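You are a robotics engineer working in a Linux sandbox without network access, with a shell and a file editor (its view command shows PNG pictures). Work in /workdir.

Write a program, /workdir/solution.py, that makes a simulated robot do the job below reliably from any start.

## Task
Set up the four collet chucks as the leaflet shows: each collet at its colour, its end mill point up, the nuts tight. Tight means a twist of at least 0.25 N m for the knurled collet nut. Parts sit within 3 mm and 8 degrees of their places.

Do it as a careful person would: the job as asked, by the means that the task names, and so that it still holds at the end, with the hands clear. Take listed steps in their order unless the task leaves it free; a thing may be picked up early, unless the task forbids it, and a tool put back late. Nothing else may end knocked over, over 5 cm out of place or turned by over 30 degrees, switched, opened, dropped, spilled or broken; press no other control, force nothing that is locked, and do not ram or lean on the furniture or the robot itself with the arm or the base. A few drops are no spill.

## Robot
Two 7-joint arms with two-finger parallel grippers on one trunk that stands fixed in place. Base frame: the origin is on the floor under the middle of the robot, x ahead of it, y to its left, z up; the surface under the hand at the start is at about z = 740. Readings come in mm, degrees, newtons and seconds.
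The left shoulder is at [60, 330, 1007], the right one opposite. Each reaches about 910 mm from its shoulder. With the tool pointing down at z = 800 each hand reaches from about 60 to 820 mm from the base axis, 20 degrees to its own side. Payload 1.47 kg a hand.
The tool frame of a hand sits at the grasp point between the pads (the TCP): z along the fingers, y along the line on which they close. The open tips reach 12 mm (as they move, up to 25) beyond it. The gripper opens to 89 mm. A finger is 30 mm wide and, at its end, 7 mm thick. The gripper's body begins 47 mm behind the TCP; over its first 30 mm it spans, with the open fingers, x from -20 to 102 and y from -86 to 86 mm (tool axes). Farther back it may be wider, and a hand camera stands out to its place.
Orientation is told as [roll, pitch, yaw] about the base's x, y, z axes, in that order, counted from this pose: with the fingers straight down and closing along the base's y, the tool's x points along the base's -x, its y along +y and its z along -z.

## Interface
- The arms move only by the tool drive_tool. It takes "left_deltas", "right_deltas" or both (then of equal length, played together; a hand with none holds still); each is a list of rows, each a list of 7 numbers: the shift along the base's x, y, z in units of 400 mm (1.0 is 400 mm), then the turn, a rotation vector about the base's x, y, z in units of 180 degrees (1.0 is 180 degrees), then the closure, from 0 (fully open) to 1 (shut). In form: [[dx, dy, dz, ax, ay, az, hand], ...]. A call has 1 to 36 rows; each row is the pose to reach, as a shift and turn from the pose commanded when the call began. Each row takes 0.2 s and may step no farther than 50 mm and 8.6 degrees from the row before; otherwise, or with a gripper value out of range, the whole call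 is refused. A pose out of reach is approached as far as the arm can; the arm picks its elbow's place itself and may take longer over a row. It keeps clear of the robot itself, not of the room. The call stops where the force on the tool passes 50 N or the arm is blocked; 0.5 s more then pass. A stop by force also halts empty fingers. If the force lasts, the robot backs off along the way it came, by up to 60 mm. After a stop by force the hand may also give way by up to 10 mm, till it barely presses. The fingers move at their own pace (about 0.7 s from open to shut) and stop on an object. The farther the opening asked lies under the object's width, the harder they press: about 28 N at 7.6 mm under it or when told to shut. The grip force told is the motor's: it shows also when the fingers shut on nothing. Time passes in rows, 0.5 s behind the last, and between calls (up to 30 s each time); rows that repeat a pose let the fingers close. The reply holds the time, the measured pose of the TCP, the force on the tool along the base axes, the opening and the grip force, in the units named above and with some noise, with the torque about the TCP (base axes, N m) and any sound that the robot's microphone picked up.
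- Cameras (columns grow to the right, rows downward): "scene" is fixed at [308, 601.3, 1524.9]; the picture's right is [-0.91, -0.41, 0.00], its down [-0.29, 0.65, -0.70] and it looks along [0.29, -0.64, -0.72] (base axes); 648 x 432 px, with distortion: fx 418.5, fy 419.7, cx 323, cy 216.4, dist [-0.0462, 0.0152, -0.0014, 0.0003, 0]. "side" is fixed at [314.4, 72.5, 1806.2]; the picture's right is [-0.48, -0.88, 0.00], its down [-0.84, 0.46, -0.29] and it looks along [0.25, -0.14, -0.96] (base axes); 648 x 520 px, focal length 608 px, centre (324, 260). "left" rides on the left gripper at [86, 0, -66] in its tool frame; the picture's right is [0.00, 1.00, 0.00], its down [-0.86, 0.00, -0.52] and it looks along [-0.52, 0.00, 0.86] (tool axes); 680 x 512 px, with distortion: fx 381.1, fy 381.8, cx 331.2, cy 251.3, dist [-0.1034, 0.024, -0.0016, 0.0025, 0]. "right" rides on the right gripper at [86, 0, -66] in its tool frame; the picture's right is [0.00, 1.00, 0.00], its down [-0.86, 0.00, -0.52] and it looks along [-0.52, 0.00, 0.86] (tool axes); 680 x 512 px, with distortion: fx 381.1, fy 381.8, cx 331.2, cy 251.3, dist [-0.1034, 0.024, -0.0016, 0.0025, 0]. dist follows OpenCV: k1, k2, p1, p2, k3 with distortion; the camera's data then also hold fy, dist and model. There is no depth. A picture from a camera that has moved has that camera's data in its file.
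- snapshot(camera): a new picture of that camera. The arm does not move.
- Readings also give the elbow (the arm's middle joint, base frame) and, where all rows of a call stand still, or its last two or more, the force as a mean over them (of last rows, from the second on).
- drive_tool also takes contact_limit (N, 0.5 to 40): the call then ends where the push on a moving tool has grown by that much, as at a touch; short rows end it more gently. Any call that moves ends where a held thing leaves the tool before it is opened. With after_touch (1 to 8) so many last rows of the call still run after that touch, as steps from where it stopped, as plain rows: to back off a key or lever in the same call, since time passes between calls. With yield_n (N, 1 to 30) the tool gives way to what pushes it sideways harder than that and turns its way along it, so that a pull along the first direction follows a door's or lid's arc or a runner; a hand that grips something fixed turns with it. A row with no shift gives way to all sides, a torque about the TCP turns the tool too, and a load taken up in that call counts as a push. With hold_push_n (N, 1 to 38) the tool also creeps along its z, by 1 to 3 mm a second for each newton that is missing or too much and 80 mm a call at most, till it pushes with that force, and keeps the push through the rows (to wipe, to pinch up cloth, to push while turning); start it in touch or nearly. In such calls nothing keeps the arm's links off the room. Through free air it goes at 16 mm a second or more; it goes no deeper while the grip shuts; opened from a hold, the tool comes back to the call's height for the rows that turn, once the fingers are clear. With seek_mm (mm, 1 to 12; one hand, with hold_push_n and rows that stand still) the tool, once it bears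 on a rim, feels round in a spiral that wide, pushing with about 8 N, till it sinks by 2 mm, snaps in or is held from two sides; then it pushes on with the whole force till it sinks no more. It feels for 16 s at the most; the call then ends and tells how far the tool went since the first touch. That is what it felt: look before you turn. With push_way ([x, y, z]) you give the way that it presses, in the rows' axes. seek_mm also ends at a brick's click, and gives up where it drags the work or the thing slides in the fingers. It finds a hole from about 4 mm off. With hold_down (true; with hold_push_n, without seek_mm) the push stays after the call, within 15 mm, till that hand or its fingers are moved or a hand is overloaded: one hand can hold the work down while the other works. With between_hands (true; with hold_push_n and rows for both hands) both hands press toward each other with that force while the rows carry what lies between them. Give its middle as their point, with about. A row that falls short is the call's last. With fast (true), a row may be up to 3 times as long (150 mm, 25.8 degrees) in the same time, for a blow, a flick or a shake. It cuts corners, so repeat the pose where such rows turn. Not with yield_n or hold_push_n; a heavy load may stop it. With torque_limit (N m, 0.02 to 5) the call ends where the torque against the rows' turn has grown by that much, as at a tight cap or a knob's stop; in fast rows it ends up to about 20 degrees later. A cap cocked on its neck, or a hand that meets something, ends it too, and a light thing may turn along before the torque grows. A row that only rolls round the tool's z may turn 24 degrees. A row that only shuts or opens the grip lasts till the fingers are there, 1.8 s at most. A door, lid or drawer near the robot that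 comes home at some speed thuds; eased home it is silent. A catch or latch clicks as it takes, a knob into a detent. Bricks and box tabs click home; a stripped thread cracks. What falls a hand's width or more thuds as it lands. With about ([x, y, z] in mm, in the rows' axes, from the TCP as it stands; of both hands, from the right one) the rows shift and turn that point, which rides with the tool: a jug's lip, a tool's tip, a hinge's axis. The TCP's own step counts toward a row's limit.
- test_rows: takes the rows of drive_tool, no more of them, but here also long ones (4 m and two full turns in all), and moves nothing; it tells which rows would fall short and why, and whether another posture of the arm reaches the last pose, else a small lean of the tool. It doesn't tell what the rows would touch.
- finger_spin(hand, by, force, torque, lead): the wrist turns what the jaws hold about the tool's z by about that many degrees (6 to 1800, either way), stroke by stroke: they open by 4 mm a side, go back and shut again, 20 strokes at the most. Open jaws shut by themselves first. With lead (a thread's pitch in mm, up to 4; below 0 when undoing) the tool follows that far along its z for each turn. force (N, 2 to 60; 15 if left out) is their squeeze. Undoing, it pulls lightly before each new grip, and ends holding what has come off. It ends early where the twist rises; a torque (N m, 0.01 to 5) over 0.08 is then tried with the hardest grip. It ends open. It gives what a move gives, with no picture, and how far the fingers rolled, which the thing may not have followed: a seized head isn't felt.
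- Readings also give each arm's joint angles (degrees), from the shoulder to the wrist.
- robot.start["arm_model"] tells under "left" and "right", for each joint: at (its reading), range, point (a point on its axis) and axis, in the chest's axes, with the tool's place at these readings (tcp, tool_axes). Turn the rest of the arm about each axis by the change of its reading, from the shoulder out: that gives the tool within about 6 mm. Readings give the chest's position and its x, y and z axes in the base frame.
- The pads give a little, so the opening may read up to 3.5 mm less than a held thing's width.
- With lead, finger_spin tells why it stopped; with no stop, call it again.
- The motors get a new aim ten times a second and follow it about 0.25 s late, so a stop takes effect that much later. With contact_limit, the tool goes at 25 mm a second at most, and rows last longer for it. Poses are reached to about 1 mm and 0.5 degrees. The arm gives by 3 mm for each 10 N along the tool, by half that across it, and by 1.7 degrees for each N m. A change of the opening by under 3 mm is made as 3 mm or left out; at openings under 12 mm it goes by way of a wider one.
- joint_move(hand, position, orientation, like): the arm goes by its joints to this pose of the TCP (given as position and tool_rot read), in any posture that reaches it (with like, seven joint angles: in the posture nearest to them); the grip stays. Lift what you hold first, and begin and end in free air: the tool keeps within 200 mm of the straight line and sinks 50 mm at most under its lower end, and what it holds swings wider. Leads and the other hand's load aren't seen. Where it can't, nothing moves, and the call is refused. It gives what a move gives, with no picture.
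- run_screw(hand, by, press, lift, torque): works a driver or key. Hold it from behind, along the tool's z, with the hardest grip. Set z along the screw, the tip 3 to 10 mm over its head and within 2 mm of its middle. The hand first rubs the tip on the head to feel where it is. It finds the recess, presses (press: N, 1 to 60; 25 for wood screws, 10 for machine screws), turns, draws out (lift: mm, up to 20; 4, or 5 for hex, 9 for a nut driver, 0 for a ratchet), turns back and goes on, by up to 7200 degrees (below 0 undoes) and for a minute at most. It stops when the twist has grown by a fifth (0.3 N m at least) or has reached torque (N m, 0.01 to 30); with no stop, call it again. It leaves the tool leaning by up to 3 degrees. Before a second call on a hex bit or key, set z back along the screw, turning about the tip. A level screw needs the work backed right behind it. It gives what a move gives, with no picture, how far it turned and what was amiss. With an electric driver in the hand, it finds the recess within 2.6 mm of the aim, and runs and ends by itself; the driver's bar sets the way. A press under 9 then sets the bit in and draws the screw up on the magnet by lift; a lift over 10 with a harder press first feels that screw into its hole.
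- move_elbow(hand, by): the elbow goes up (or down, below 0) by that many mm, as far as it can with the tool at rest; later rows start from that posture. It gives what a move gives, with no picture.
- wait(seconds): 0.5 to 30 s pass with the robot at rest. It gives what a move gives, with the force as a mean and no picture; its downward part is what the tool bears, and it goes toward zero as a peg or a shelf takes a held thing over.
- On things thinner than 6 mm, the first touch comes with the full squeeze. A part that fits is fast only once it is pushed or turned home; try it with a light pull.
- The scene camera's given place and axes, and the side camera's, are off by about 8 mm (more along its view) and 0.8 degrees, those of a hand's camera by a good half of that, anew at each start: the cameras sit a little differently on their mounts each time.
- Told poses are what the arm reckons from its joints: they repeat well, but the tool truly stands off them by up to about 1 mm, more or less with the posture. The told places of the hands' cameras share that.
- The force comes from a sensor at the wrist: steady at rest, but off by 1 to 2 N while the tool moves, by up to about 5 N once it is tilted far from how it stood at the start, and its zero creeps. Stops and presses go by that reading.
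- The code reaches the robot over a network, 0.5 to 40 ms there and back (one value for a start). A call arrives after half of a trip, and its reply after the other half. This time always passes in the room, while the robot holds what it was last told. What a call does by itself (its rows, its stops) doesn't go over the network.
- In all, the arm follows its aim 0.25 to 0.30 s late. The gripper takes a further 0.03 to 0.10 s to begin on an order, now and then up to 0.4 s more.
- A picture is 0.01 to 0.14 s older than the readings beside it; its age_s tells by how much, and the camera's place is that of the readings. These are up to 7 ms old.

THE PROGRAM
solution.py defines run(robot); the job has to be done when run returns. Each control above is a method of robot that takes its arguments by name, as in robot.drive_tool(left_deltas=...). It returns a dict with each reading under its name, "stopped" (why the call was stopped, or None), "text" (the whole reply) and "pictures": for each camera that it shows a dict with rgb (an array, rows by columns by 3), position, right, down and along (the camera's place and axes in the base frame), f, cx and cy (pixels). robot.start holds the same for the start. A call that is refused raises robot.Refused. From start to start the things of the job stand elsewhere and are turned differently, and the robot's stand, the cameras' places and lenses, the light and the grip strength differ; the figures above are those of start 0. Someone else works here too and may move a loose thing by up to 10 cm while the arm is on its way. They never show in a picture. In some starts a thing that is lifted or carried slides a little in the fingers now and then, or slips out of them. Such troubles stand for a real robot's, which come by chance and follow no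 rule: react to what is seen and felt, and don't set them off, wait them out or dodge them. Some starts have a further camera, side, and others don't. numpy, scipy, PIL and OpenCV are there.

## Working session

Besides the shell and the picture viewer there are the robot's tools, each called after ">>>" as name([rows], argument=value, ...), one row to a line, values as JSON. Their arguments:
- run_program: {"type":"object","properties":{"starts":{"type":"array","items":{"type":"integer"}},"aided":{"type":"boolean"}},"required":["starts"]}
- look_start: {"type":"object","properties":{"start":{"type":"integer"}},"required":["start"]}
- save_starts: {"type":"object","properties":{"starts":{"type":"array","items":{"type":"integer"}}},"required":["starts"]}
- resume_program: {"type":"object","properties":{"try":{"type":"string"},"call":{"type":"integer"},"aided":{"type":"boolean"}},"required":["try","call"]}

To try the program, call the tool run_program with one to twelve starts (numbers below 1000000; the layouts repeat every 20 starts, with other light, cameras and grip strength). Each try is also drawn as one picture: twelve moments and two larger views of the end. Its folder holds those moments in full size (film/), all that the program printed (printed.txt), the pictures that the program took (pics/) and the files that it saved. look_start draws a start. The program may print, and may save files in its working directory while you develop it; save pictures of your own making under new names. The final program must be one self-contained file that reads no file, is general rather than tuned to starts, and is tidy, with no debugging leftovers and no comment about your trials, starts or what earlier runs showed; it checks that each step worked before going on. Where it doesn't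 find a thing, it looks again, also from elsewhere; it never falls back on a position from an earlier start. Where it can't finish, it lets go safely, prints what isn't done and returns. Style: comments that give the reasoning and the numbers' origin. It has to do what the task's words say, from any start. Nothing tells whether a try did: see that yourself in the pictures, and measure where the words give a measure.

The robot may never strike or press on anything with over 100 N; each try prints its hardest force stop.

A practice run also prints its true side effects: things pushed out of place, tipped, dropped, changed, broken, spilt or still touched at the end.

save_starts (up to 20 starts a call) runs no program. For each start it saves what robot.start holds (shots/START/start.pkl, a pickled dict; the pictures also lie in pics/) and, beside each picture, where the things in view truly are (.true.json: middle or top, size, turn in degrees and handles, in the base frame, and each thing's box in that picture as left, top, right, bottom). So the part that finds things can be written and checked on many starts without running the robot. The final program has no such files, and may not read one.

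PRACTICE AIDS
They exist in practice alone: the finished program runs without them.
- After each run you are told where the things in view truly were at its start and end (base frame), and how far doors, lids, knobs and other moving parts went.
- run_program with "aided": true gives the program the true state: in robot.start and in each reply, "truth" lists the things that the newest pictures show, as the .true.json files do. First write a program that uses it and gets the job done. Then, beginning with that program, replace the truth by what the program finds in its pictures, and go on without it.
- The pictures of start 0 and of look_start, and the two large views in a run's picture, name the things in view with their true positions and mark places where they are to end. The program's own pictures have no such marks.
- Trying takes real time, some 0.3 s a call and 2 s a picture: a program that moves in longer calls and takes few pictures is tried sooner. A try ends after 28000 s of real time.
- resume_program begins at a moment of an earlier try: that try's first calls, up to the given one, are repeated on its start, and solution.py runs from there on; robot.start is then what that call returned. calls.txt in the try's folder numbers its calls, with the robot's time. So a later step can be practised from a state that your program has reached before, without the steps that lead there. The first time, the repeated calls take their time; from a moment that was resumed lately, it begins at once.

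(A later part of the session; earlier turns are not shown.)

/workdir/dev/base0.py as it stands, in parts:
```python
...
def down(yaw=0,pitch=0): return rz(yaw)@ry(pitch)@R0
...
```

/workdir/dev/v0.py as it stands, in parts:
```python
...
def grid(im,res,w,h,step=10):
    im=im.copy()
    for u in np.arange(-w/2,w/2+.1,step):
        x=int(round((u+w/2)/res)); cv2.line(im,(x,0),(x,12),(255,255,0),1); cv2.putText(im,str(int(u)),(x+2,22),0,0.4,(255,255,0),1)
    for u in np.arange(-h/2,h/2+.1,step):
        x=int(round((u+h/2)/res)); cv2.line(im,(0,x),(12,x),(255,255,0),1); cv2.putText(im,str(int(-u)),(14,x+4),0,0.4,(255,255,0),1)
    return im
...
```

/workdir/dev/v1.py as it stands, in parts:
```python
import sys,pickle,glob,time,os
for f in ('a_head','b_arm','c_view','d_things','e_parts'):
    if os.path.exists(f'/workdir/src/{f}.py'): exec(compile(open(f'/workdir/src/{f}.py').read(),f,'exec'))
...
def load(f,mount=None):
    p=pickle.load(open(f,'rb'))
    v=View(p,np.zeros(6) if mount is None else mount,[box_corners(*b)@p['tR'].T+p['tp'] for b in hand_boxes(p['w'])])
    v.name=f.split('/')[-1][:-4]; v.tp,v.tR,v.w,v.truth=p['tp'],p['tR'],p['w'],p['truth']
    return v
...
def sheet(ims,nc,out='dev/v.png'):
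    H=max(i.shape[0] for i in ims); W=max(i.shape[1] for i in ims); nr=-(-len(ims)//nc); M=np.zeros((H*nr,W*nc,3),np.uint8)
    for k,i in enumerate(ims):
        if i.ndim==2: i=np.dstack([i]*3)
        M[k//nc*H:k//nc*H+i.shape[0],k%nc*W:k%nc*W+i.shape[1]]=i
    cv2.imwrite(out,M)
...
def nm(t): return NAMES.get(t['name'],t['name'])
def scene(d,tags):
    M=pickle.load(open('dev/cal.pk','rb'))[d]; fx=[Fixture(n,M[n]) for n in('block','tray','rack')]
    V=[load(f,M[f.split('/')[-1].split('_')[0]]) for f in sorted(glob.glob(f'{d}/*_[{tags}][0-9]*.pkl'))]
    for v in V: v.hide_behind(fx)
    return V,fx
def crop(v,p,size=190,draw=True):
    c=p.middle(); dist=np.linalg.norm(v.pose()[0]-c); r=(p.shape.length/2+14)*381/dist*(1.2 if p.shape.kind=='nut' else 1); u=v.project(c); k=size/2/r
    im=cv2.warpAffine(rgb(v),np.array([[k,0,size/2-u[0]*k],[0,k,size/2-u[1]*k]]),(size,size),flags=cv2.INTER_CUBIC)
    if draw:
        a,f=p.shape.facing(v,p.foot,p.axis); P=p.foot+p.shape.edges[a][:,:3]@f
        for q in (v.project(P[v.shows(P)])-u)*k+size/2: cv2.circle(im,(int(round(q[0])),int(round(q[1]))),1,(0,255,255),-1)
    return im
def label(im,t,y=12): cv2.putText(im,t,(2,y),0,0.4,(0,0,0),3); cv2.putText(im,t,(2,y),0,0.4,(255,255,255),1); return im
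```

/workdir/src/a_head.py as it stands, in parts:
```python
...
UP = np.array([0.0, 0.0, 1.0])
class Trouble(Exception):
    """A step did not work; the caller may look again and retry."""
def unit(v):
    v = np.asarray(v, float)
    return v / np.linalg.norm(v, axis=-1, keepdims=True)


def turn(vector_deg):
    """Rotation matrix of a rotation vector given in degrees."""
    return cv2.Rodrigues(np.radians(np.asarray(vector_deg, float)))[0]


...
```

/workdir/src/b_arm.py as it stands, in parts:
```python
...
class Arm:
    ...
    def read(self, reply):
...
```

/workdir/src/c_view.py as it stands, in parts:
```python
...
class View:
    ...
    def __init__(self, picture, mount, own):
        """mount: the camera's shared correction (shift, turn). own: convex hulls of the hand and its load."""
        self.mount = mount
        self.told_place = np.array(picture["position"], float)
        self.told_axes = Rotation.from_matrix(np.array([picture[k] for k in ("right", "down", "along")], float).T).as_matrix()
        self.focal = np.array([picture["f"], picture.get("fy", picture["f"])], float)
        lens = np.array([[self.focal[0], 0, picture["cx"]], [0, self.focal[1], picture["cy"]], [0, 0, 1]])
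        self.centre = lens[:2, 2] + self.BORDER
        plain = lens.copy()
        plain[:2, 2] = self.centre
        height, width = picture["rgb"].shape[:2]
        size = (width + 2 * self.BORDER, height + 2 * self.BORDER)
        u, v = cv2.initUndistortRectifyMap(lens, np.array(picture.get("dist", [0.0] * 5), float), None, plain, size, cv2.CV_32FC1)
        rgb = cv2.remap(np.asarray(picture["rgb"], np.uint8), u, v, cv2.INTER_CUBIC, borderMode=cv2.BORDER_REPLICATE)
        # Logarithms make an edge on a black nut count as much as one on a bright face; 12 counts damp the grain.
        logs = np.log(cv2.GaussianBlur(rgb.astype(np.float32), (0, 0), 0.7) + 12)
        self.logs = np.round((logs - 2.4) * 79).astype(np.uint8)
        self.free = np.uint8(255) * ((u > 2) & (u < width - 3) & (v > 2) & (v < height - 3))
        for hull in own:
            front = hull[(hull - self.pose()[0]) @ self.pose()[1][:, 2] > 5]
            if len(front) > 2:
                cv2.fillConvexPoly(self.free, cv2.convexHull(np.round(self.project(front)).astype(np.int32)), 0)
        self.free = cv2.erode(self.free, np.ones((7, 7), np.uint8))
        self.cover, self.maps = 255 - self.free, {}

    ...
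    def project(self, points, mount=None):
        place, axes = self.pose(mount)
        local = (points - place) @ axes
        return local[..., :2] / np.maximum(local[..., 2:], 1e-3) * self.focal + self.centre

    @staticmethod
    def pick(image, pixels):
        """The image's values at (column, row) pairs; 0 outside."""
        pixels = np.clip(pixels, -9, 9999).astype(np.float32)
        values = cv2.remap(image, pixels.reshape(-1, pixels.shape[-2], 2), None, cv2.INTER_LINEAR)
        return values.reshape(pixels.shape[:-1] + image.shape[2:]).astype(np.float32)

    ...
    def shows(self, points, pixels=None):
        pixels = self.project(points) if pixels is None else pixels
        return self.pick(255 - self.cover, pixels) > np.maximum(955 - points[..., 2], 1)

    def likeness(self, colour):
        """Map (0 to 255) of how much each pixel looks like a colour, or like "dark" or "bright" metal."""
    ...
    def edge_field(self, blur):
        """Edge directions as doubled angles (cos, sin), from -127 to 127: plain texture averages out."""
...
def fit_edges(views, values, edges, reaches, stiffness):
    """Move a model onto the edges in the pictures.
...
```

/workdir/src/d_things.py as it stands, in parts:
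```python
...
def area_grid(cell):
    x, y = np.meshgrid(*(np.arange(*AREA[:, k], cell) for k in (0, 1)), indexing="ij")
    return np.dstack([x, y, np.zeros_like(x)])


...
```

View /workdir/dev/v.png

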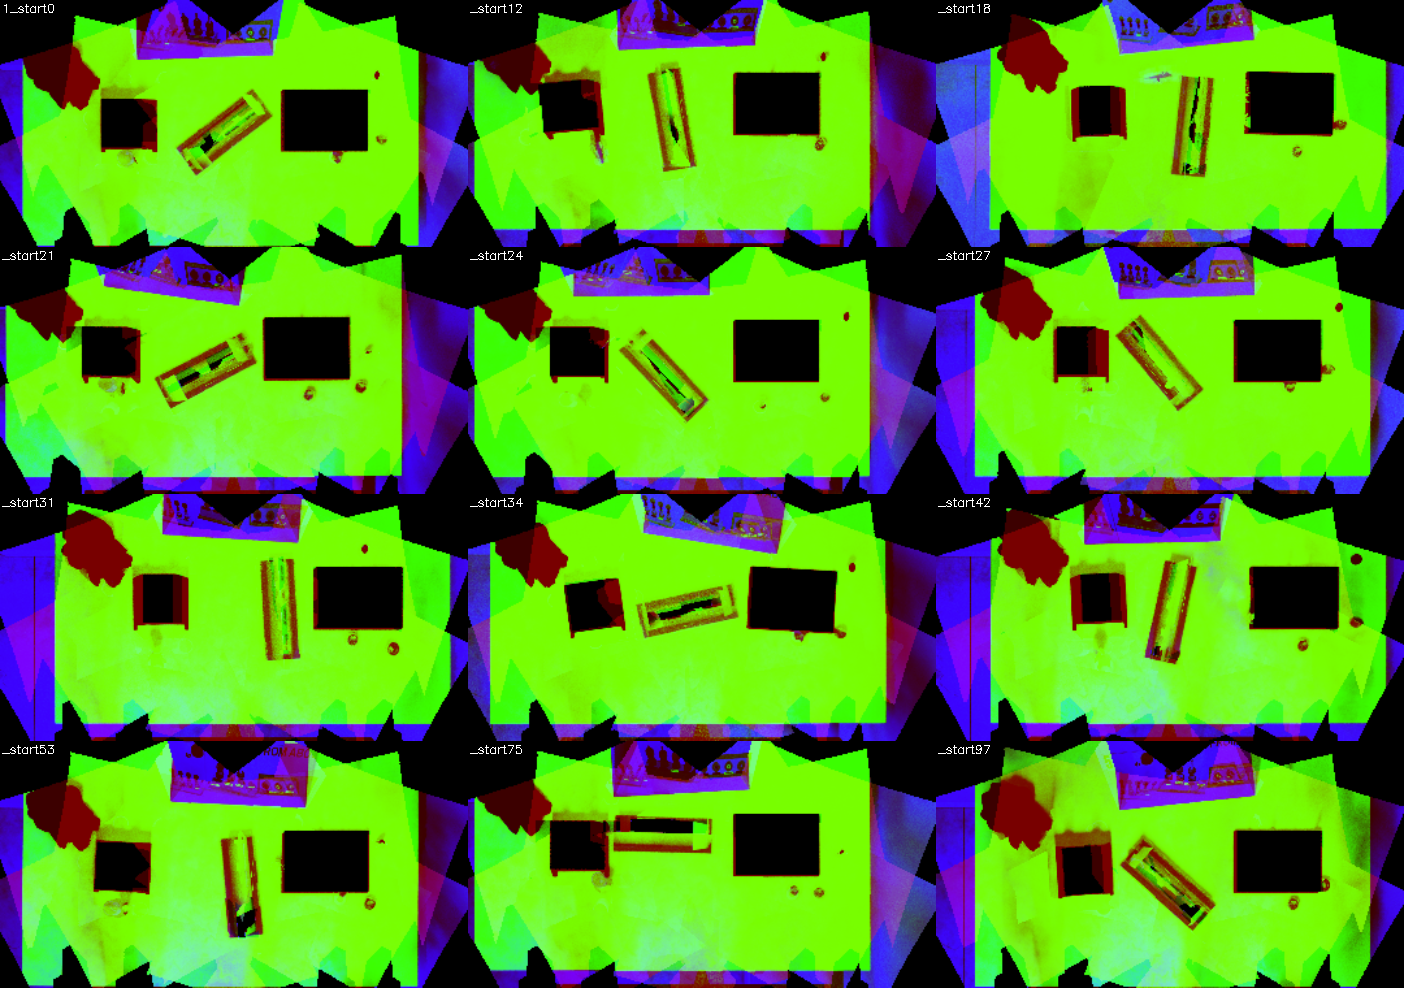

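```bash
cd /workdir; cat > src/e_parts.py <<'E'

# ---------------------------------------------------------------- the parts

def frames_about(axis, toward):
    """Rows: the direction across each axis that is nearest to toward, the other one across, and the axis."""
    first = unit(toward - np.sum(toward * axis, axis=-1, keepdims=True) * axis + 1e-7 * np.array([1, 2, 3]))
    return np.stack([first, np.cross(axis, first), axis], axis=-2)


def ring(height, radius, turns):
    return np.stack(np.broadcast_arrays(radius * np.cos(turns), radius * np.sin(turns), height), axis=-1).reshape(-1, 3)


class Shape:
    """A turned part. Its outline runs round the cut through one wall as (height over the foot, radius, mark);
    a mark names the colour of the face that follows, with "|" in front where the corner shows as a circle."""

    ANGLE_STEP, EDGE_POINTS, FACE_POINTS = 6, 80, 20

    def __init__(self, kind, outline, markers):
        self.kind, self.markers = kind, markers   # markers: (colour, height, radius) of patches that give the part away
        self.outline = np.array([corner[:2] for corner in outline], float)
        self.length, self.radius = self.outline.max(0)
        self.outside = self.outline[:self.outline[:, 0].argmax() + 1]
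        self.marks = [corner[2] for corner in outline]
        self.colours = sorted({mark.strip("|") for mark in self.marks} - {""})
        # The cut as a raster of quarter millimetres, a little lean so that no face hides itself, and 2 mm stout.
        cut = cv2.fillPoly(np.zeros((round(4 * self.length) + 25, round(4 * self.radius) + 13), np.uint8),
                           [np.round(4 * self.outline[:, ::-1] + [0, 12]).astype(np.int32)], 1)
        self.lean, self.stout = cv2.erode(cut, np.ones((3, 3), np.uint8)), cv2.dilate(cut, np.ones((17, 17), np.uint8))
        aspects = [self.aspect(math.radians(angle)) for angle in range(0, 181, self.ANGLE_STEP)]
        self.edges, self.faces, self.face_weights = (np.array(column, np.float32) for column in zip(*aspects))

    def radius_at(self, heights):
        return np.interp(heights, *self.outside.T)

    def aspect(self, angle):
        """What shows from this angle off the axis: points with tangents on the edges,
        and for each colour points on its faces, followed by as many just beside the part."""
        eye = np.array([math.sin(angle) + 1e-6, 0, math.cos(angle)])

        def clear(points, solid, start):
            way = points[:, None, :3] + np.arange(start, self.length + 20)[:, None] * eye
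            cell = np.round(4 * np.dstack([way[..., 2] + 3, np.hypot(way[..., 0], way[..., 1])])).astype(int)
            cell = np.clip(cell, 0, np.array(solid.shape) - 1)
            return points[~solid[cell[..., 0], cell[..., 1]].any(axis=1)]

        def spread(points, count, sizes=None):
            if not len(points):
                return np.zeros((count, 3))
            total = np.cumsum(np.ones(len(points)) if sizes is None else sizes)
            return points[np.searchsorted(total, (np.arange(count) + 0.5) / count * total[-1])]

        edges, faces, beside = [], {c: [] for c in self.colours}, {c: [] for c in self.colours}
        slopes = unit(np.roll(self.outline, -1, axis=0) - self.outline)
        for k, (a, mark) in enumerate(zip(self.outline, self.marks)):
            b, (rise, widening) = self.outline[(k + 1) % len(self.marks)], slopes[k]

            def facing(turns, slope=slopes[k]):
                return slope[0] * np.cos(turns) * eye[0] - slope[1] * eye[2]

            turns = np.linspace(0, 2 * np.pi, round(2 * np.pi * a[1]), endpoint=False)
            if not mark.startswith("|"):   # a soft corner shows only where it is the part's contour
                turns = turns[(facing(turns) > 0) != (facing(turns, slopes[k - 1]) > 0)]
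            edges.append(np.c_[ring(*a, turns), -np.sin(turns), np.cos(turns), 0 * turns])
            heights, radii = np.linspace(a, b, round(np.linalg.norm(b - a)) + 2)[1:-1].T
            grazing = widening * eye[2] / (rise * eye[0]) if rise > 0 else 2
            if abs(grazing) < 1:   # the two lines along which the eye grazes a cone
                for side in np.array([-1, 1]) * math.acos(grazing):
                    tangent = [widening * math.cos(side), widening * math.sin(side), rise]
                    edges.append(np.c_[ring(heights, radii, side), np.tile(tangent, (len(radii), 1))])
            if mark.strip("|"):
                turns = np.linspace(0, 2 * np.pi, 23, endpoint=False)
                faces[mark.strip("|")].append(ring(heights[:, None], radii[:, None], turns[facing(turns) > 0.35]))
                around = np.linspace(min(a[0], b[0]) - 3, max(a[0], b[0]) + 3, 5)[:, None]
                beside[mark.strip("|")].append(ring(around, self.radius_at(around) + 4, turns))
        edges = clear(np.vstack(edges), self.lean, 1.0)
        faces = [clear(np.vstack(faces[c]), self.lean, 1.0) for c in self.colours]
        beside = [clear(np.vstack(beside[c]), self.stout, -self.length - 20) for c in self.colours]
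        return (spread(edges, self.EDGE_POINTS, np.linalg.norm(np.cross(edges[:, 3:], eye), axis=1)),
                [np.vstack([spread(on, self.FACE_POINTS), spread(off, self.FACE_POINTS)]) for on, off in zip(faces, beside)],
                [min(1, len(on) / 30) for on in faces])

    def facing(self, view, feet, axes):
        """For parts at these poses: which aspect the view has of each, and that aspect's frame."""
        toward = unit(view.pose()[0] - feet - axes * self.length / 2)
        angle = np.degrees(np.arccos(np.clip(np.sum(toward * axes, axis=-1), -1, 1)))
        return np.round(angle / self.ANGLE_STEP).astype(int), frames_about(axes, toward)

    def rate(self, views, feet, axes, blur):
        """How well each pose explains the pictures: the agreement of the edges and that of the colours, up to 1 each."""
        edge_sum = edge_count = colour_sum = colour_count = 0.0
        signs = np.repeat(np.float32([1, -1]), self.FACE_POINTS)
        for view in views:
            aspect, frames = self.facing(view, feet, axes)
            frames, origins, edges = frames.astype(np.float32), feet[:, None].astype(np.float32), self.edges[aspect]
            points = origins + edges[..., :3] @ frames
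            pixels = view.project(points)
            du, dv = np.moveaxis(view.project(points + 0.5 * edges[..., 3:] @ frames) - pixels, -1, 0)
            field = (view.pick(view.edge_field(blur), pixels) - 128) / 127
            agreement = (field[..., 0] * (dv * dv - du * du) - 2 * field[..., 1] * du * dv) / (du * du + dv * dv + 1e-9)
            seen = view.shows(points, pixels)
            edge_sum, edge_count = edge_sum + np.mean(agreement * seen, axis=1), edge_count + np.mean(seen, axis=1)
            for k, colour in enumerate(self.colours):
                points = origins + self.faces[aspect, k] @ frames
                pixels = view.project(points)
                seen, weight = view.shows(points, pixels), self.face_weights[aspect, k]
                if colour == "steel":   # bright while it lies and mirrors the ceiling; upright it mirrors the bench
                    colour, weight = "bright", weight * (1 - axes[:, 2] ** 2)
                colour_sum = colour_sum + weight * ((view.pick(view.likeness(colour), pixels) * seen) @ signs) / (255 * self.FACE_POINTS)
                colour_count = colour_count + weight * np.mean(seen, axis=1)
        # Half a view of nothing is counted in, so that little evidence can't make a high mark.
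        return edge_sum / (edge_count + 0.5), colour_sum / (colour_count + 0.5)

    def rest_height(self, axes):
        """Height of the middle over a level surface that the part touches."""
        upward = axes[..., 2:]
        return np.max((self.length / 2 - self.outside[:, 0]) * upward + self.outside[:, 1] * np.sqrt(np.maximum(1 - upward ** 2, 0)), axis=-1)


def make_shapes():
    """Sizes in mm, measured in calibrated pictures of the parts."""
    shapes = {
        "chuck": Shape("chuck", [(0, 4, ""), (0, 8, "|steel"), (48, 15.9, ""), (48, 23, "|dark"), (53.3, 23, "|"), (57, 19.5, ""),
                                 (60.5, 23, "|dark"), (65.7, 23, "|dark"), (65.7, 16, "|steel"), (88, 16, "|"), (103, 16, ""),
                                 (104, 15.4, "|"), (104, 13.2, "|"), (72, 8, ""), (72, 4, "")], [("dark", 57, 16)]),
        "nut": Shape("nut", [(0, 16.3, "|dark"), (0, 19.6, "|"), (1.5, 21, "dark"), (15, 21, "dark"), (22, 16.8, "|dark"), (22, 8.6, "|"),
                             (18, 8.6, "|"), (18, 16.3, "dark")], [("dark", 11, 16)])}
    for colour, bore, length, flutes, coat in zip(COLOURS, (6, 8, 10, 12), (57, 63, 72, 83), (13, 19, 22, 26), ("dark", "gold", "dark", "bright")):
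        r = bore / 2
        shapes[f"{colour} collet"] = Shape(
            "collet", [(0, r, "|bright"), (0, 8.8, "|steel"), (24.5, 12.5, ""), (26.6, 12.2, "|" + colour), (31, 12.7, colour),
                       (34, 11.3, "|" + colour), (34, r, "|")], [(colour, 31, 9), ("bright", 0, 7)])
        shapes[f"{colour} mill"] = Shape(
            "mill", [(0, 0, ""), (0, r, "|steel"), (length - flutes, r, "|" + coat), (length, r, "|" + coat), (length, 0, "")],
            [(coat, length - flutes / 2, r)])
    return shapes


class Part:
    def __init__(self, name, shape, foot, axis):
        self.name, self.shape, self.foot, self.axis = name, shape, np.array(foot, float), unit(axis)
        self.score = 0.0

    def at(self, height):
        return self.foot + height * self.axis

    def middle(self):
        return self.at(self.shape.length / 2)

    def surface(self):
        """Points all over the outside, about 3 mm apart."""
        shape = self.shape
        heights = np.linspace(0.01, shape.length - 0.01, round(shape.length / 3) + 1)[:, None]
        turns = np.linspace(0, 2 * np.pi, round(2 * shape.radius) + 2, endpoint=False)
        return self.foot + ring(heights, shape.radius_at(heights), turns) @ frames_about(self.axis, UP)

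    def depth_of(self, points):
        """How far inside the part's outer surface each point lies (below 0 outside)."""
        heights = (points - self.foot) @ self.axis
        radii = np.linalg.norm(points - self.foot - heights[..., None] * self.axis, axis=-1)
        return np.minimum(self.shape.radius_at(heights) - radii, np.minimum(heights, self.shape.length - heights))

    def overlaps(self, other):
        return max(np.mean(self.depth_of(other.surface()) > 1), np.mean(other.depth_of(self.surface()) > 1)) > 0.08 \
            or np.linalg.norm(self.middle() - other.middle()) < 5

    def fit(self, views, reaches, stiffness=(0.3, 0.3, 0.3, 0.05, 0.05)):
        """Move the part onto the edges in the views: its middle along x, y and z, and two tilts."""
        shape, middle, axis = self.shape, self.middle(), self.axis
        across = frames_about(axis, UP)[:2]

        def pose(values):
            tilted = turn(values[3:] @ across) @ axis
            return middle + values[:3] - tilted * shape.length / 2, tilted

        def edges(values, view):
            aspect, frame = shape.facing(view, *pose(values))
            local = shape.edges[aspect]

            def model(changed):
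                foot, tilted = pose(changed)
                moved = frames_about(tilted, frame[0])
                return foot + local[:, :3] @ moved, local[:, 3:] @ moved, view.mount
            return model

        self.foot, self.axis = pose(fit_edges(views, np.zeros(5), edges, reaches, stiffness)[0])


def best_views(views, point, count=5):
    """The nearest views that show a point and its surroundings."""
    around = point + 20 * np.array([[0, 0, 0], [1, 0, 0], [-1, 0, 0], [0, 1, 0], [0, -1, 0]])
    ranked = [(np.linalg.norm(view.pose()[0] - point) / share, k) for k, view in enumerate(views)
              for share in [view.shows(around).mean()] if share > 0.5]
    return [views[k] for _, k in sorted(ranked)[:count]]


def marker_spots(views, colour, radius, low, high):
    """Places between two corners where the views agree on a patch of this colour and size, the clearest first."""
    cell = 3.0
    size = tuple(int(n) for n in (high - low)[::-1] / cell)
    heights = np.arange(TABLE + 3, 905, 6.0)
    layers = []
    for z in heights:
        total, seen = np.zeros(size[::-1], np.float32), np.zeros(size[::-1], np.float32)
        for view in views:
            place, axes = view.pose()
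            lens = np.array([[view.focal[0], 0, view.centre[0]], [0, view.focal[1], view.centre[1]], [0, 0, 1]])
            plane = lens @ axes.T @ np.c_[[0, cell, 0], [cell, 0, 0], np.r_[low, z] - place]
            shown = cv2.warpPerspective(view.cover, plane, size, flags=cv2.WARP_INVERSE_MAP, borderValue=255) < z - 700
            total += shown * cv2.warpPerspective(view.likeness(colour), plane, size, flags=cv2.WARP_INVERSE_MAP | cv2.INTER_LINEAR)
            seen += shown
        mean = total / (255 * (seen + 0.7))
        inner, outer = (cv2.GaussianBlur(mean, (0, 0), k * radius / cell) for k in (0.65, 1.6))
        layers.append((inner - 0.9 * outer) * (seen > 1))
    volume = np.array(layers)
    span = 2 * round(max(radius, 6) / cell) + 1
    peaks = np.argwhere((volume == ndimage.maximum_filter(volume, (5, span, span))) & (volume > 0.04))
    return [np.array([*(low + cell * peak[1:]), heights[peak[0]]]) for peak in peaks[np.argsort(-volume[tuple(peaks.T)])]]
E
cat > src/f_bench.py <<'E'

# ---------------------------------------------------------------- the bench and all that is on it

# How deep an upright part sits in a fixture's holes.
HOLE_DEPTH = {("tray", "collet"): 10, ("tray", "mill"): 10, ("rack", "chuck"): 48, ("block", "chuck"): 48}


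class Bench:
    CELL = 4.0

    def __init__(self):
        self.shapes = make_shapes()
        self.fixtures, self.parts = {}, []
        self.grid = area_grid(self.CELL)
        self.low, self.high = AREA.copy()
        self.mat = np.zeros(self.grid.shape[:2], bool)
        self.leaflet = np.zeros(self.grid.shape[:2], np.float32)

    def cell(self, points):
        index = np.round((points[..., :2] - AREA[0]) / self.CELL).astype(int)
        return tuple(np.clip(index[..., k], 0, self.mat.shape[k] - 1) for k in (0, 1))

    def measure(self, views):
        """The bench reaches as far as its green mat. The leaflet is the large pale patch on it."""
        plane = self.grid + UP * TABLE
        mat, pale = np.zeros((2, *self.mat.shape))
        for view in views:
            pixels = view.project(plane)
            seen = view.shows(plane, pixels)
            mat = np.maximum(mat, seen * view.pick(view.likeness("mat"), pixels))
            pale = np.maximum(pale, seen * view.pick(view.likeness("bright"), pixels))
        self.mat = mat > 150
        wide = ndimage.binary_opening(self.mat, np.ones((9, 9)))
        if wide.sum() < 10000:
            raise Trouble("the bench isn't in view")
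        inside = self.grid[np.ix_(wide.sum(axis=1) > 40, wide.sum(axis=0) > 15)][..., :2]
        self.low, self.high = inside[0, 0], inside[-1, -1]
        on_bench = np.all((self.grid[..., :2] > self.low) & (self.grid[..., :2] < self.high), axis=-1)
        paper = ndimage.binary_opening(ndimage.binary_closing((pale > 100) & ~self.mat & on_bench, np.ones((5, 5))), np.ones((9, 25)))
        # It leans back from its lower edge by 20 degrees or more, and is about 300 mm high.
        behind = np.cumsum(np.maximum.accumulate(ndimage.binary_dilation(paper, np.ones((1, 9))), axis=0), axis=0)
        self.leaflet = np.minimum(behind * self.CELL / math.tan(math.radians(20)), 320).astype(np.float32)

    def support(self, points, kind=None, upright=False):
        """Height of what lies under each point; an upright part may stand deeper, in a hole."""
        level = np.full(points.shape[:-1], TABLE)
        for name, fixture in self.fixtures.items():
            local = np.abs(fixture.local(points))
            over = (local[..., 0] < fixture.length) & (local[..., 1] < fixture.width)
            if name == "block":
                level[(local[..., 0] < BLOCK_PLATE[0]) & (local[..., 1] < BLOCK_PLATE[1])] = BLOCK_PLATE[2]
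            if name == "rack":   # open underneath
                over &= points[..., 2] > fixture.top - 25
            level = np.where(over, fixture.top - HOLE_DEPTH.get((name, kind), 0) * upright, level)
        return level

    def rate(self, shape, views, feet, axes, blur=1.0):
        """A mark for each pose, about 0.5 to 1 for a true one: sunk into something it loses much, afloat a little."""
        edge, colour = shape.rate(views, feet, axes, blur)
        middles, upright = feet + axes * shape.length / 2, np.abs(axes[:, 2]) > 0.96
        under = middles[:, 2] - shape.rest_height(axes)
        gap = under - self.support(middles, shape.kind, upright)
        afloat = np.minimum(np.abs(gap), np.abs(under - self.support(middles)))
        return edge + 0.4 * colour - 0.02 * np.maximum(-gap - 3, 0) - 0.005 * np.clip(afloat - 3, 0, 30)

    def judge(self, part, views):
        part.score = float(self.rate(part.shape, views, part.foot[None], part.axis[None])[0])
        return part.score

    def climb(self, name, views, points, axes, height, rounds):
        """From guesses (the place of the point at this height on the axis, and the axis) to the likeliest pose.
        The guesses climb side by side, and the weaker ones drop out round by round."""
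        shape, rng = self.shapes[name], np.random.default_rng(0)
        lever = max(height, shape.length - height, 25)
        for tries, shift, tilt, blur, keep in rounds:
            noise = rng.normal(size=(len(axes), tries, 7))
            noise[:, 0] = 0
            new_axes = unit(axes[:, None] + noise[..., :3] * tilt / lever)
            new_points = points[:, None] + shift * (noise[..., 3:6] + noise[..., 6:] * axes[:, None] * lever / 35)
            score = self.rate(shape, views, (new_points - height * new_axes).reshape(-1, 3), new_axes.reshape(-1, 3), blur).reshape(-1, tries)
            kept = np.argsort(-score.max(axis=1))[:keep]
            axes, points = (array[kept, score.argmax(axis=1)[kept]] for array in (new_axes, new_points))
        parts = [Part(name, shape, point - height * axis, axis) for point, axis in zip(points, axes)]
        for part in parts:
            part.fit(views, (3, 2, 1.5))
        return max(parts, key=lambda part: self.judge(part, views))

    def search(self, name, views, spot, height):
        """Try every attitude at a spot: all round a sphere, and more densely lying, standing and upside down."""
        z = np.linspace(-0.99, 0.99, 70)
        axes = np.vstack([ring(z, np.sqrt(1 - z * z), 2.4 * np.arange(70)), ring(0, 1, np.radians(np.arange(0, 360, 9))), [UP] * 10, [-UP] * 6])
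        return self.climb(name, views, np.tile(spot, (len(axes), 1)), axes, height,
                          ((10, 4, 0, 3.0, 36), (20, 3, 3, 3.0, 16), (32, 1.8, 1.8, 1.0, 8), (40, 1, 1, 1.0, 3)))

    def candidates(self, name, views, count, near=None, reach=None, skip=()):
        """Possible poses of a part, from the clearest few marker patches that don't belong to a part in skip."""
        low, high = self.low, self.high
        if near is not None:
            low, high = np.maximum(low, near[:2] - reach), np.minimum(high, near[:2] + reach)
        found = []
        for colour, height, radius in self.shapes[name].markers:
            left = count
            for spot in marker_spots(views, colour, radius, low, high):
                good = best_views(views, spot)
                if len(good) < 2 or self.leaflet[self.cell(spot)] > 20 or spot[2] < self.support(spot) + 2 \
                        or any(part.depth_of(spot) > -2 for part in skip):
                    continue
                part = self.search(name, good, spot, height)
                part.rank = count - left
                found.append(part)
                left -= 1
                if not left:
                    break
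        return sorted(found, key=lambda part: -part.score)
E
sed -i "s/'e_parts')/'e_parts','f_bench')/" dev/v1.py
python3 - <<'E'
s=open('/workdir/src/c_view.py').read()
s=s.replace('''        place, axes = self.pose(mount)
        local = (points - place) @ axes
        return local[..., :2] / np.maximum(local[..., 2:], 1e-3) * self.focal + self.centre
''','''        place, axes = self.pose(mount)
        lens = self.lens @ axes.T
        image = points.reshape(-1, 3) @ lens.T.astype(points.dtype) - (lens @ place).astype(points.dtype)
        return (image[:, :2] / np.maximum(image[:, 2:], 1e-3)).reshape(*points.shape[:-1], 2)
''')
s=s.replace('''        self.focal = np.array([picture["f"], picture.get("fy", picture["f"])], float)
        lens = np.array([[self.focal[0], 0, picture["cx"]], [0, self.focal[1], picture["cy"]], [0, 0, 1]])
        self.centre = lens[:2, 2] + self.BORDER
        plain = lens.copy()
        plain[:2, 2] = self.centre
''','''        lens = np.array([[picture["f"], 0, picture["cx"]], [0, picture.get("fy", picture["f"]), picture["cy"]], [0, 0, 1]], float)
        self.lens = lens.copy()
        self.lens[:2, 2] += self.BORDER
''').replace("None, plain, size","None, self.lens, size")
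open('/workdir/src/c_view.py','w').write(s)
s=open('/workdir/src/e_parts.py').read()
s=s.replace('''            lens = np.array([[view.focal[0], 0, view.centre[0]], [0, view.focal[1], view.centre[1]], [0, 0, 1]])
            plane = lens @''','''            plane = view.lens @''')
open('/workdir/src/e_parts.py','w').write(s)
E
cat > dev/ex17.py <<'E'
exec(open('dev/v1.py').read())
cv2.setNumThreads(1)
M=pickle.load(open('dev/cal.pk','rb')); B=Bench(); part=int(sys.argv[1]); out=[]
jobs=[(d,tags,tf) for d in M for tags,tf in(('s','truth.pk'),('t','truth2.pk')) if os.path.exists(f'{d}/{tf}')]
for d,tags,tf in jobs[part::2]:
    V,fx=scene(d,tags); B.fixtures={f.name:f for f in fx}; B.measure(V); th=pickle.load(open(f'{d}/{tf}','rb')); t0=time.time(); C=[]
    for name,sh in B.shapes.items():
        C+=[(p.name,p.foot,p.axis,p.score,p.rank) for p in B.candidates(name,V,{'chuck':16,'nut':12,'collet':3,'mill':10}[sh.kind])]
    print(d,tags,B.low,B.high,round(time.time()-t0),flush=True); out.append((d,tags,th,C))
pickle.dump(out,open(f'dev/cand{part}.pk','wb'))
E
export OMP_NUM_THREADS=1 OPENBLAS_NUM_THREADS=1; (python3 dev/ex17.py 0 & python3 dev/ex17.py 1; wait)
cat > dev/ex18.py <<'E'
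exec(open('dev/v1.py').read())
import collections
S=make_shapes(); T=collections.defaultdict(list); F=collections.defaultdict(list); show=[]
for d,tags,th,C in pickle.load(open('dev/cand0.pk','rb'))+pickle.load(open('dev/cand1.pk','rb')):
    P=[]
    for n,f,a,s,r in C: p=Part(n,S[n],f,a); p.score=s; p.rank=r; P.append(p)
    P.sort(key=lambda p:-p.score); keep=[]
    for p in P:
        if not any(np.linalg.norm(p.middle()-q.middle())<70 and p.overlaps(q) for q in keep): keep.append(p)
    used=set()
    for t in th:
        n=nm(t)
        if n not in S or t['centre'][2]<735: continue
        ok=lambda p:p.name==n and np.linalg.norm(p.middle()-t['centre'])<5 and abs(math.degrees(math.acos(p.axis[2]))-t['tilt'])<15
        m=[p for p in keep if ok(p)]; key=(n if 'mill' in n else S[n].kind,'up' if t['tilt']<40 else 'down' if t['tilt']>140 else 'lie')
        if m: T[key].append((m[0].score,min(p.rank for p in P if ok(p)))); used.add(id(m[0]))
        else:
            near=[p for p in keep if np.linalg.norm(p.middle()-t['centre'])<30][:1]; m=[p for p in P if ok(p)]
            print('MISS',d[-8:],tags,n,t['centre'],t['tilt'],'cand',m and round(m[0].score,2),[(p.name,round(p.score,2),(p.middle()-t['centre']).round(),round(math.degrees(math.acos(p.axis[2])))) for p in near])
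    nn=sum(nm(t)=='nut' for t in th)
    for p in keep:
        if id(p) in used: continue
        if p.name=='nut' and nn<4 and p.score>.7: nn+=1; continue
        F[p.name if 'mill' in p.name else p.shape.kind].append(p.score); show.append((p.score,d,tags,p))
for k in sorted(T): a=np.array(T[k]); print(k,len(a),np.sort(a[:,0])[:4],np.median(a[:,0]).round(2),'ranks',np.sort(a[:,1])[-4:])
for k in sorted(F): print('false',k,np.sort(F[k])[::-1][:10])
show.sort(key=lambda s:-s[0]); ims=[]; cache={}
for s,d,tags,p in sorted(show[:40],key=lambda s:s[1:3]):
    if (d,tags) not in cache: cache={(d,tags):scene(d,tags)[0]}
    W=best_views(cache[d,tags],p.middle())
    if W: ims.append(label(label(crop(W[0],p),f'{p.name} {s:.2f} {d[-2:]}{tags}'),f'{p.middle().round()} {math.degrees(math.acos(p.axis[2])):.0f}',184))
sheet(ims,8)
E
python3 dev/ex18.py
```

```text
runs/011_start12 s [ 252. -516.] [912. 696.] 13
runs/011_start0 s [ 204. -568.] [904. 648.] 14
runs/013_start21 s [ 252. -516.] [932. 700.] 14
runs/011_start18 s [ 252. -664.] [904. 552.] 14
runs/013_start24 s [ 252. -516.] [924. 696.] 14
runs/013_start21 t [ 252. -516.] [932. 700.] 16
runs/013_start27 s [ 252. -616.] [916. 596.] 14
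runs/013_start24 t [ 252. -520.] [920. 696.] 14
runs/013_start31 s [ 252. -664.] [920. 548.] 14
runs/013_start27 t [ 252. -616.] [916. 596.] 15
runs/013_start34 s [ 252. -568.] [928. 648.] 14
runs/013_start31 t [ 252. -664.] [920. 548.] 14
runs/013_start42 s [ 252. -664.] [908. 548.] 13
runs/013_start34 t [ 252. -568.] [928. 648.] 15
runs/013_start53 s [ 204. -568.] [916. 648.] 15
runs/013_start42 t [ 252. -664.] [904. 548.] 15
runs/013_start75 s [ 252. -516.] [924. 696.] 15
runs/013_start53 t [ 204. -568.] [916. 648.] 17
runs/013_start97 s [ 200. -616.] [920. 596.] 16
runs/013_start75 t [ 252. -516.] [924. 696.] 18
runs/013_start97 t [ 204. -616.] [920. 596.] 16
MISS 1_start0 s red mill [647.0, -314.0, 774.0] 0 cand [] []
MISS _start18 s chuck [562.0, 254.0, 808.0] 0 cand [] []
MISS _start18 s red mill [696.0, -403.0, 774.0] 0 cand [] []
MISS _start18 s chuck [565.0, 174.0, 808.0] 0 cand [] [('chuck', 0.63, array([ 4., -1., -3.]), 6)]
MISS _start21 t chuck [581.0, 409.0, 808.0] 0 cand [] []
MISS _start21 t red mill [583.0, -82.0, 757.0] 81 cand [] [('red mill', 0.61, array([  5.,  -2., -11.]), 89)]
MISS _start21 t chuck [622.0, 243.0, 763.0] 90 cand [] [('blue mill', 0.43, array([-15., -11.,  18.]), 120)]
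MISS _start31 t red mill [461.0, 89.0, 743.0] 90 cand [] []
MISS _start31 t chuck [579.0, 183.0, 808.0] 0 cand [] []
MISS _start31 t green mill [563.0, 83.0, 745.0] 90 cand 0.71 [('red mill', 0.77, array([-2., -1.,  0.]), 93)]
MISS _start31 t chuck [658.0, 182.0, 808.0] 0 cand [] []
MISS _start31 t blue mill [537.0, 117.0, 746.0] 90 cand [] []
MISS _start34 t chuck [561.0, 364.0, 808.0] 0 cand [] []
MISS _start34 t red mill [609.0, -127.0, 743.0] 90 cand [] []
MISS _start34 t chuck [571.0, 285.0, 808.0] 0 cand [] []
MISS _start34 t chuck [601.0, 220.0, 763.0] 90 cand [] [('blue mill', 0.54, array([-11.,  -3.,  -5.]), 81)]
MISS _start34 t chuck [453.0, 108.0, 762.0] 90 cand [] [('blue mill', 0.37, array([-17.,  -6.,  -2.]), 65)]
MISS _start42 t yellow collet [746.0, -557.0, 757.0] 0 cand [] []
MISS _start42 t green mill [596.0, -75.0, 776.0] 0 cand [] []
MISS _start53 t red collet [433.0, -248.0, 757.0] 180 cand [] []
MISS _start53 t red mill [647.0, -314.0, 774.0] 0 cand [] [('blue mill', 0.84, array([  8.,  20., -12.]), 91)]
MISS _start53 t chuck [443.0, 331.0, 792.0] 0 cand [] []
MISS _start75 t chuck [580.0, 410.0, 808.0] 0 cand [] []
MISS _start75 t red mill [533.0, -190.0, 769.0] 0 cand [] [('red mill', 0.53, array([ 2., -1., -5.]), 6)]
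MISS _start75 t chuck [567.0, 236.0, 763.0] 90 cand [] [('yellow collet', 0.41, array([-7., -9.,  2.]), 98)]
MISS _start75 t chuck [474.0, 119.0, 763.0] 74 cand [] [('chuck', 0.39, array([-2., -5.,  6.]), 78)]
MISS _start75 t green collet [592.0, -140.0, 773.0] 180 cand [] []
MISS _start75 t nut [602.0, 184.0, 761.0] 90 cand [] []
MISS _start97 t red mill [563.0, -354.0, 759.0] 90 cand [] [('blue collet', 0.98, array([ 24., -10.,   3.]), 1)]
MISS _start97 t chuck [521.0, 218.0, 808.0] 0 cand [] []
MISS _start97 t chuck [182.0, 274.0, 739.0] 79 cand [] []
MISS _start12 s red mill [697.0, -264.0, 774.0] 0 cand [] []
MISS _start12 s chuck [651.0, 433.0, 808.0] 0 cand [] []
MISS _start21 s chuck [580.0, 410.0, 808.0] 0 cand [] []
MISS _start21 s red mill [704.0, -257.0, 774.0] 0 cand [] []
MISS _start21 s chuck [660.0, 410.0, 808.0] 0 cand [] []
MISS _start24 s chuck [660.0, 410.0, 808.0] 0 cand [] []
MISS _start27 s red mill [697.0, -364.0, 774.0] 0 cand [] []
MISS _start27 s yellow collet [761.0, -504.0, 757.0] 0 cand [] [('yellow collet', 0.76, array([ 3., -1.,  3.]), 20)]
MISS _start31 s chuck [579.0, 262.0, 808.0] 0 cand [] []
MISS _start31 s red mill [697.0, -414.0, 774.0] 0 cand [] []
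MISS _start31 s chuck [659.0, 262.0, 808.0] 0 cand [] []
MISS _start34 s chuck [572.0, 282.0, 808.0] 0 cand [] []
MISS _start34 s yellow collet [725.0, -451.0, 757.0] 0 cand [] [('yellow collet', 0.81, array([ 0., -4.,  1.]), 23)]
MISS _start42 s red mill [697.0, -414.0, 774.0] 0 cand [] []
MISS _start42 s yellow collet [746.0, -557.0, 757.0] 0 cand [] []
MISS _start42 s chuck [659.0, 259.0, 808.0] 0 cand [] []
MISS _start53 s chuck [529.0, 381.0, 808.0] 0 cand [] []
MISS _start53 s red mill [647.0, -314.0, 774.0] 0 cand [] []
MISS _start53 s chuck [443.0, 331.0, 792.0] 0 cand [] []
MISS _start75 s chuck [580.0, 410.0, 808.0] 0 cand [] []
MISS _start75 s chuck [660.0, 410.0, 808.0] 0 cand [] []
MISS _start97 s red mill [647.0, -364.0, 774.0] 0 cand [] []
MISS _start97 s chuck [521.0, 218.0, 808.0] 0 cand [] [('red mill', 0.45, array([-19.,  -1.,  15.]), 35)]
('blue mill', 'lie') 4 [0.75 0.78 0.82 0.84] 0.8 ranks [0. 0. 1. 2.]
('blue mill', 'up') 14 [0.45 0.46 0.48 0.49] 0.51 ranks [3. 4. 5. 6.]
('chuck', 'lie') 5 [0.31 0.45 0.46 0.55] 0.46 ranks [ 5. 10. 10. 11.]
('chuck', 'up') 41 [0.59 0.61 0.61 0.62] 0.73 ranks [15. 15. 15. 15.]
('collet', 'lie') 9 [0.56 0.63 0.66 0.68] 0.69 ranks [0. 0. 0. 0.]
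('collet', 'up') 61 [0.71 0.76 0.77 0.81] 0.88 ranks [0. 0. 0. 0.]
('green mill', 'lie') 1 [0.85] 0.85 ranks [0.]
('green mill', 'up') 16 [0.56 0.57 0.61 0.66] 0.68 ranks [1. 2. 2. 4.]
('nut', 'down') 6 [0.75 0.77 0.79 0.8 ] 0.8 ranks [0. 1. 1. 3.]
('nut', 'up') 49 [0.76 0.78 0.78 0.78] 0.82 ranks [4. 4. 6. 8.]
('red mill', 'up') 4 [0.47 0.53 0.58 0.62] 0.56 ranks [7. 8. 9. 9.]
('yellow mill', 'lie') 4 [0.7  0.8  0.83 0.96] 0.82 ranks [0. 0. 0. 1.]
('yellow mill', 'up') 15 [0.53 0.61 0.62 0.62] 0.64 ranks [0. 0. 0. 0.]
false blue mill [0.71 0.65 0.65 0.58 0.58 0.58 0.57 0.56 0.56 0.54]
false chuck [0.75 0.68 0.65 0.63 0.42 0.4  0.39 0.39 0.34 0.34]
false collet [0.99 0.99 0.81 0.79 0.79 0.76 0.69 0.58 0.49 0.47]
false green mill [0.9  0.83 0.66 0.6  0.56 0.54 0.54 0.54 0.53 0.52]
false nut [0.77 0.69 0.69 0.68 0.68 0.67 0.64 0.62 0.62 0.61]
false red mill [0.77 0.62 0.61 0.55 0.54 0.54 0.53 0.53 0.52 0.5 ]
false yellow mill [0.7  0.69 0.62 0.59 0.54 0.54 0.49 0.44 0.4  0.39]
```

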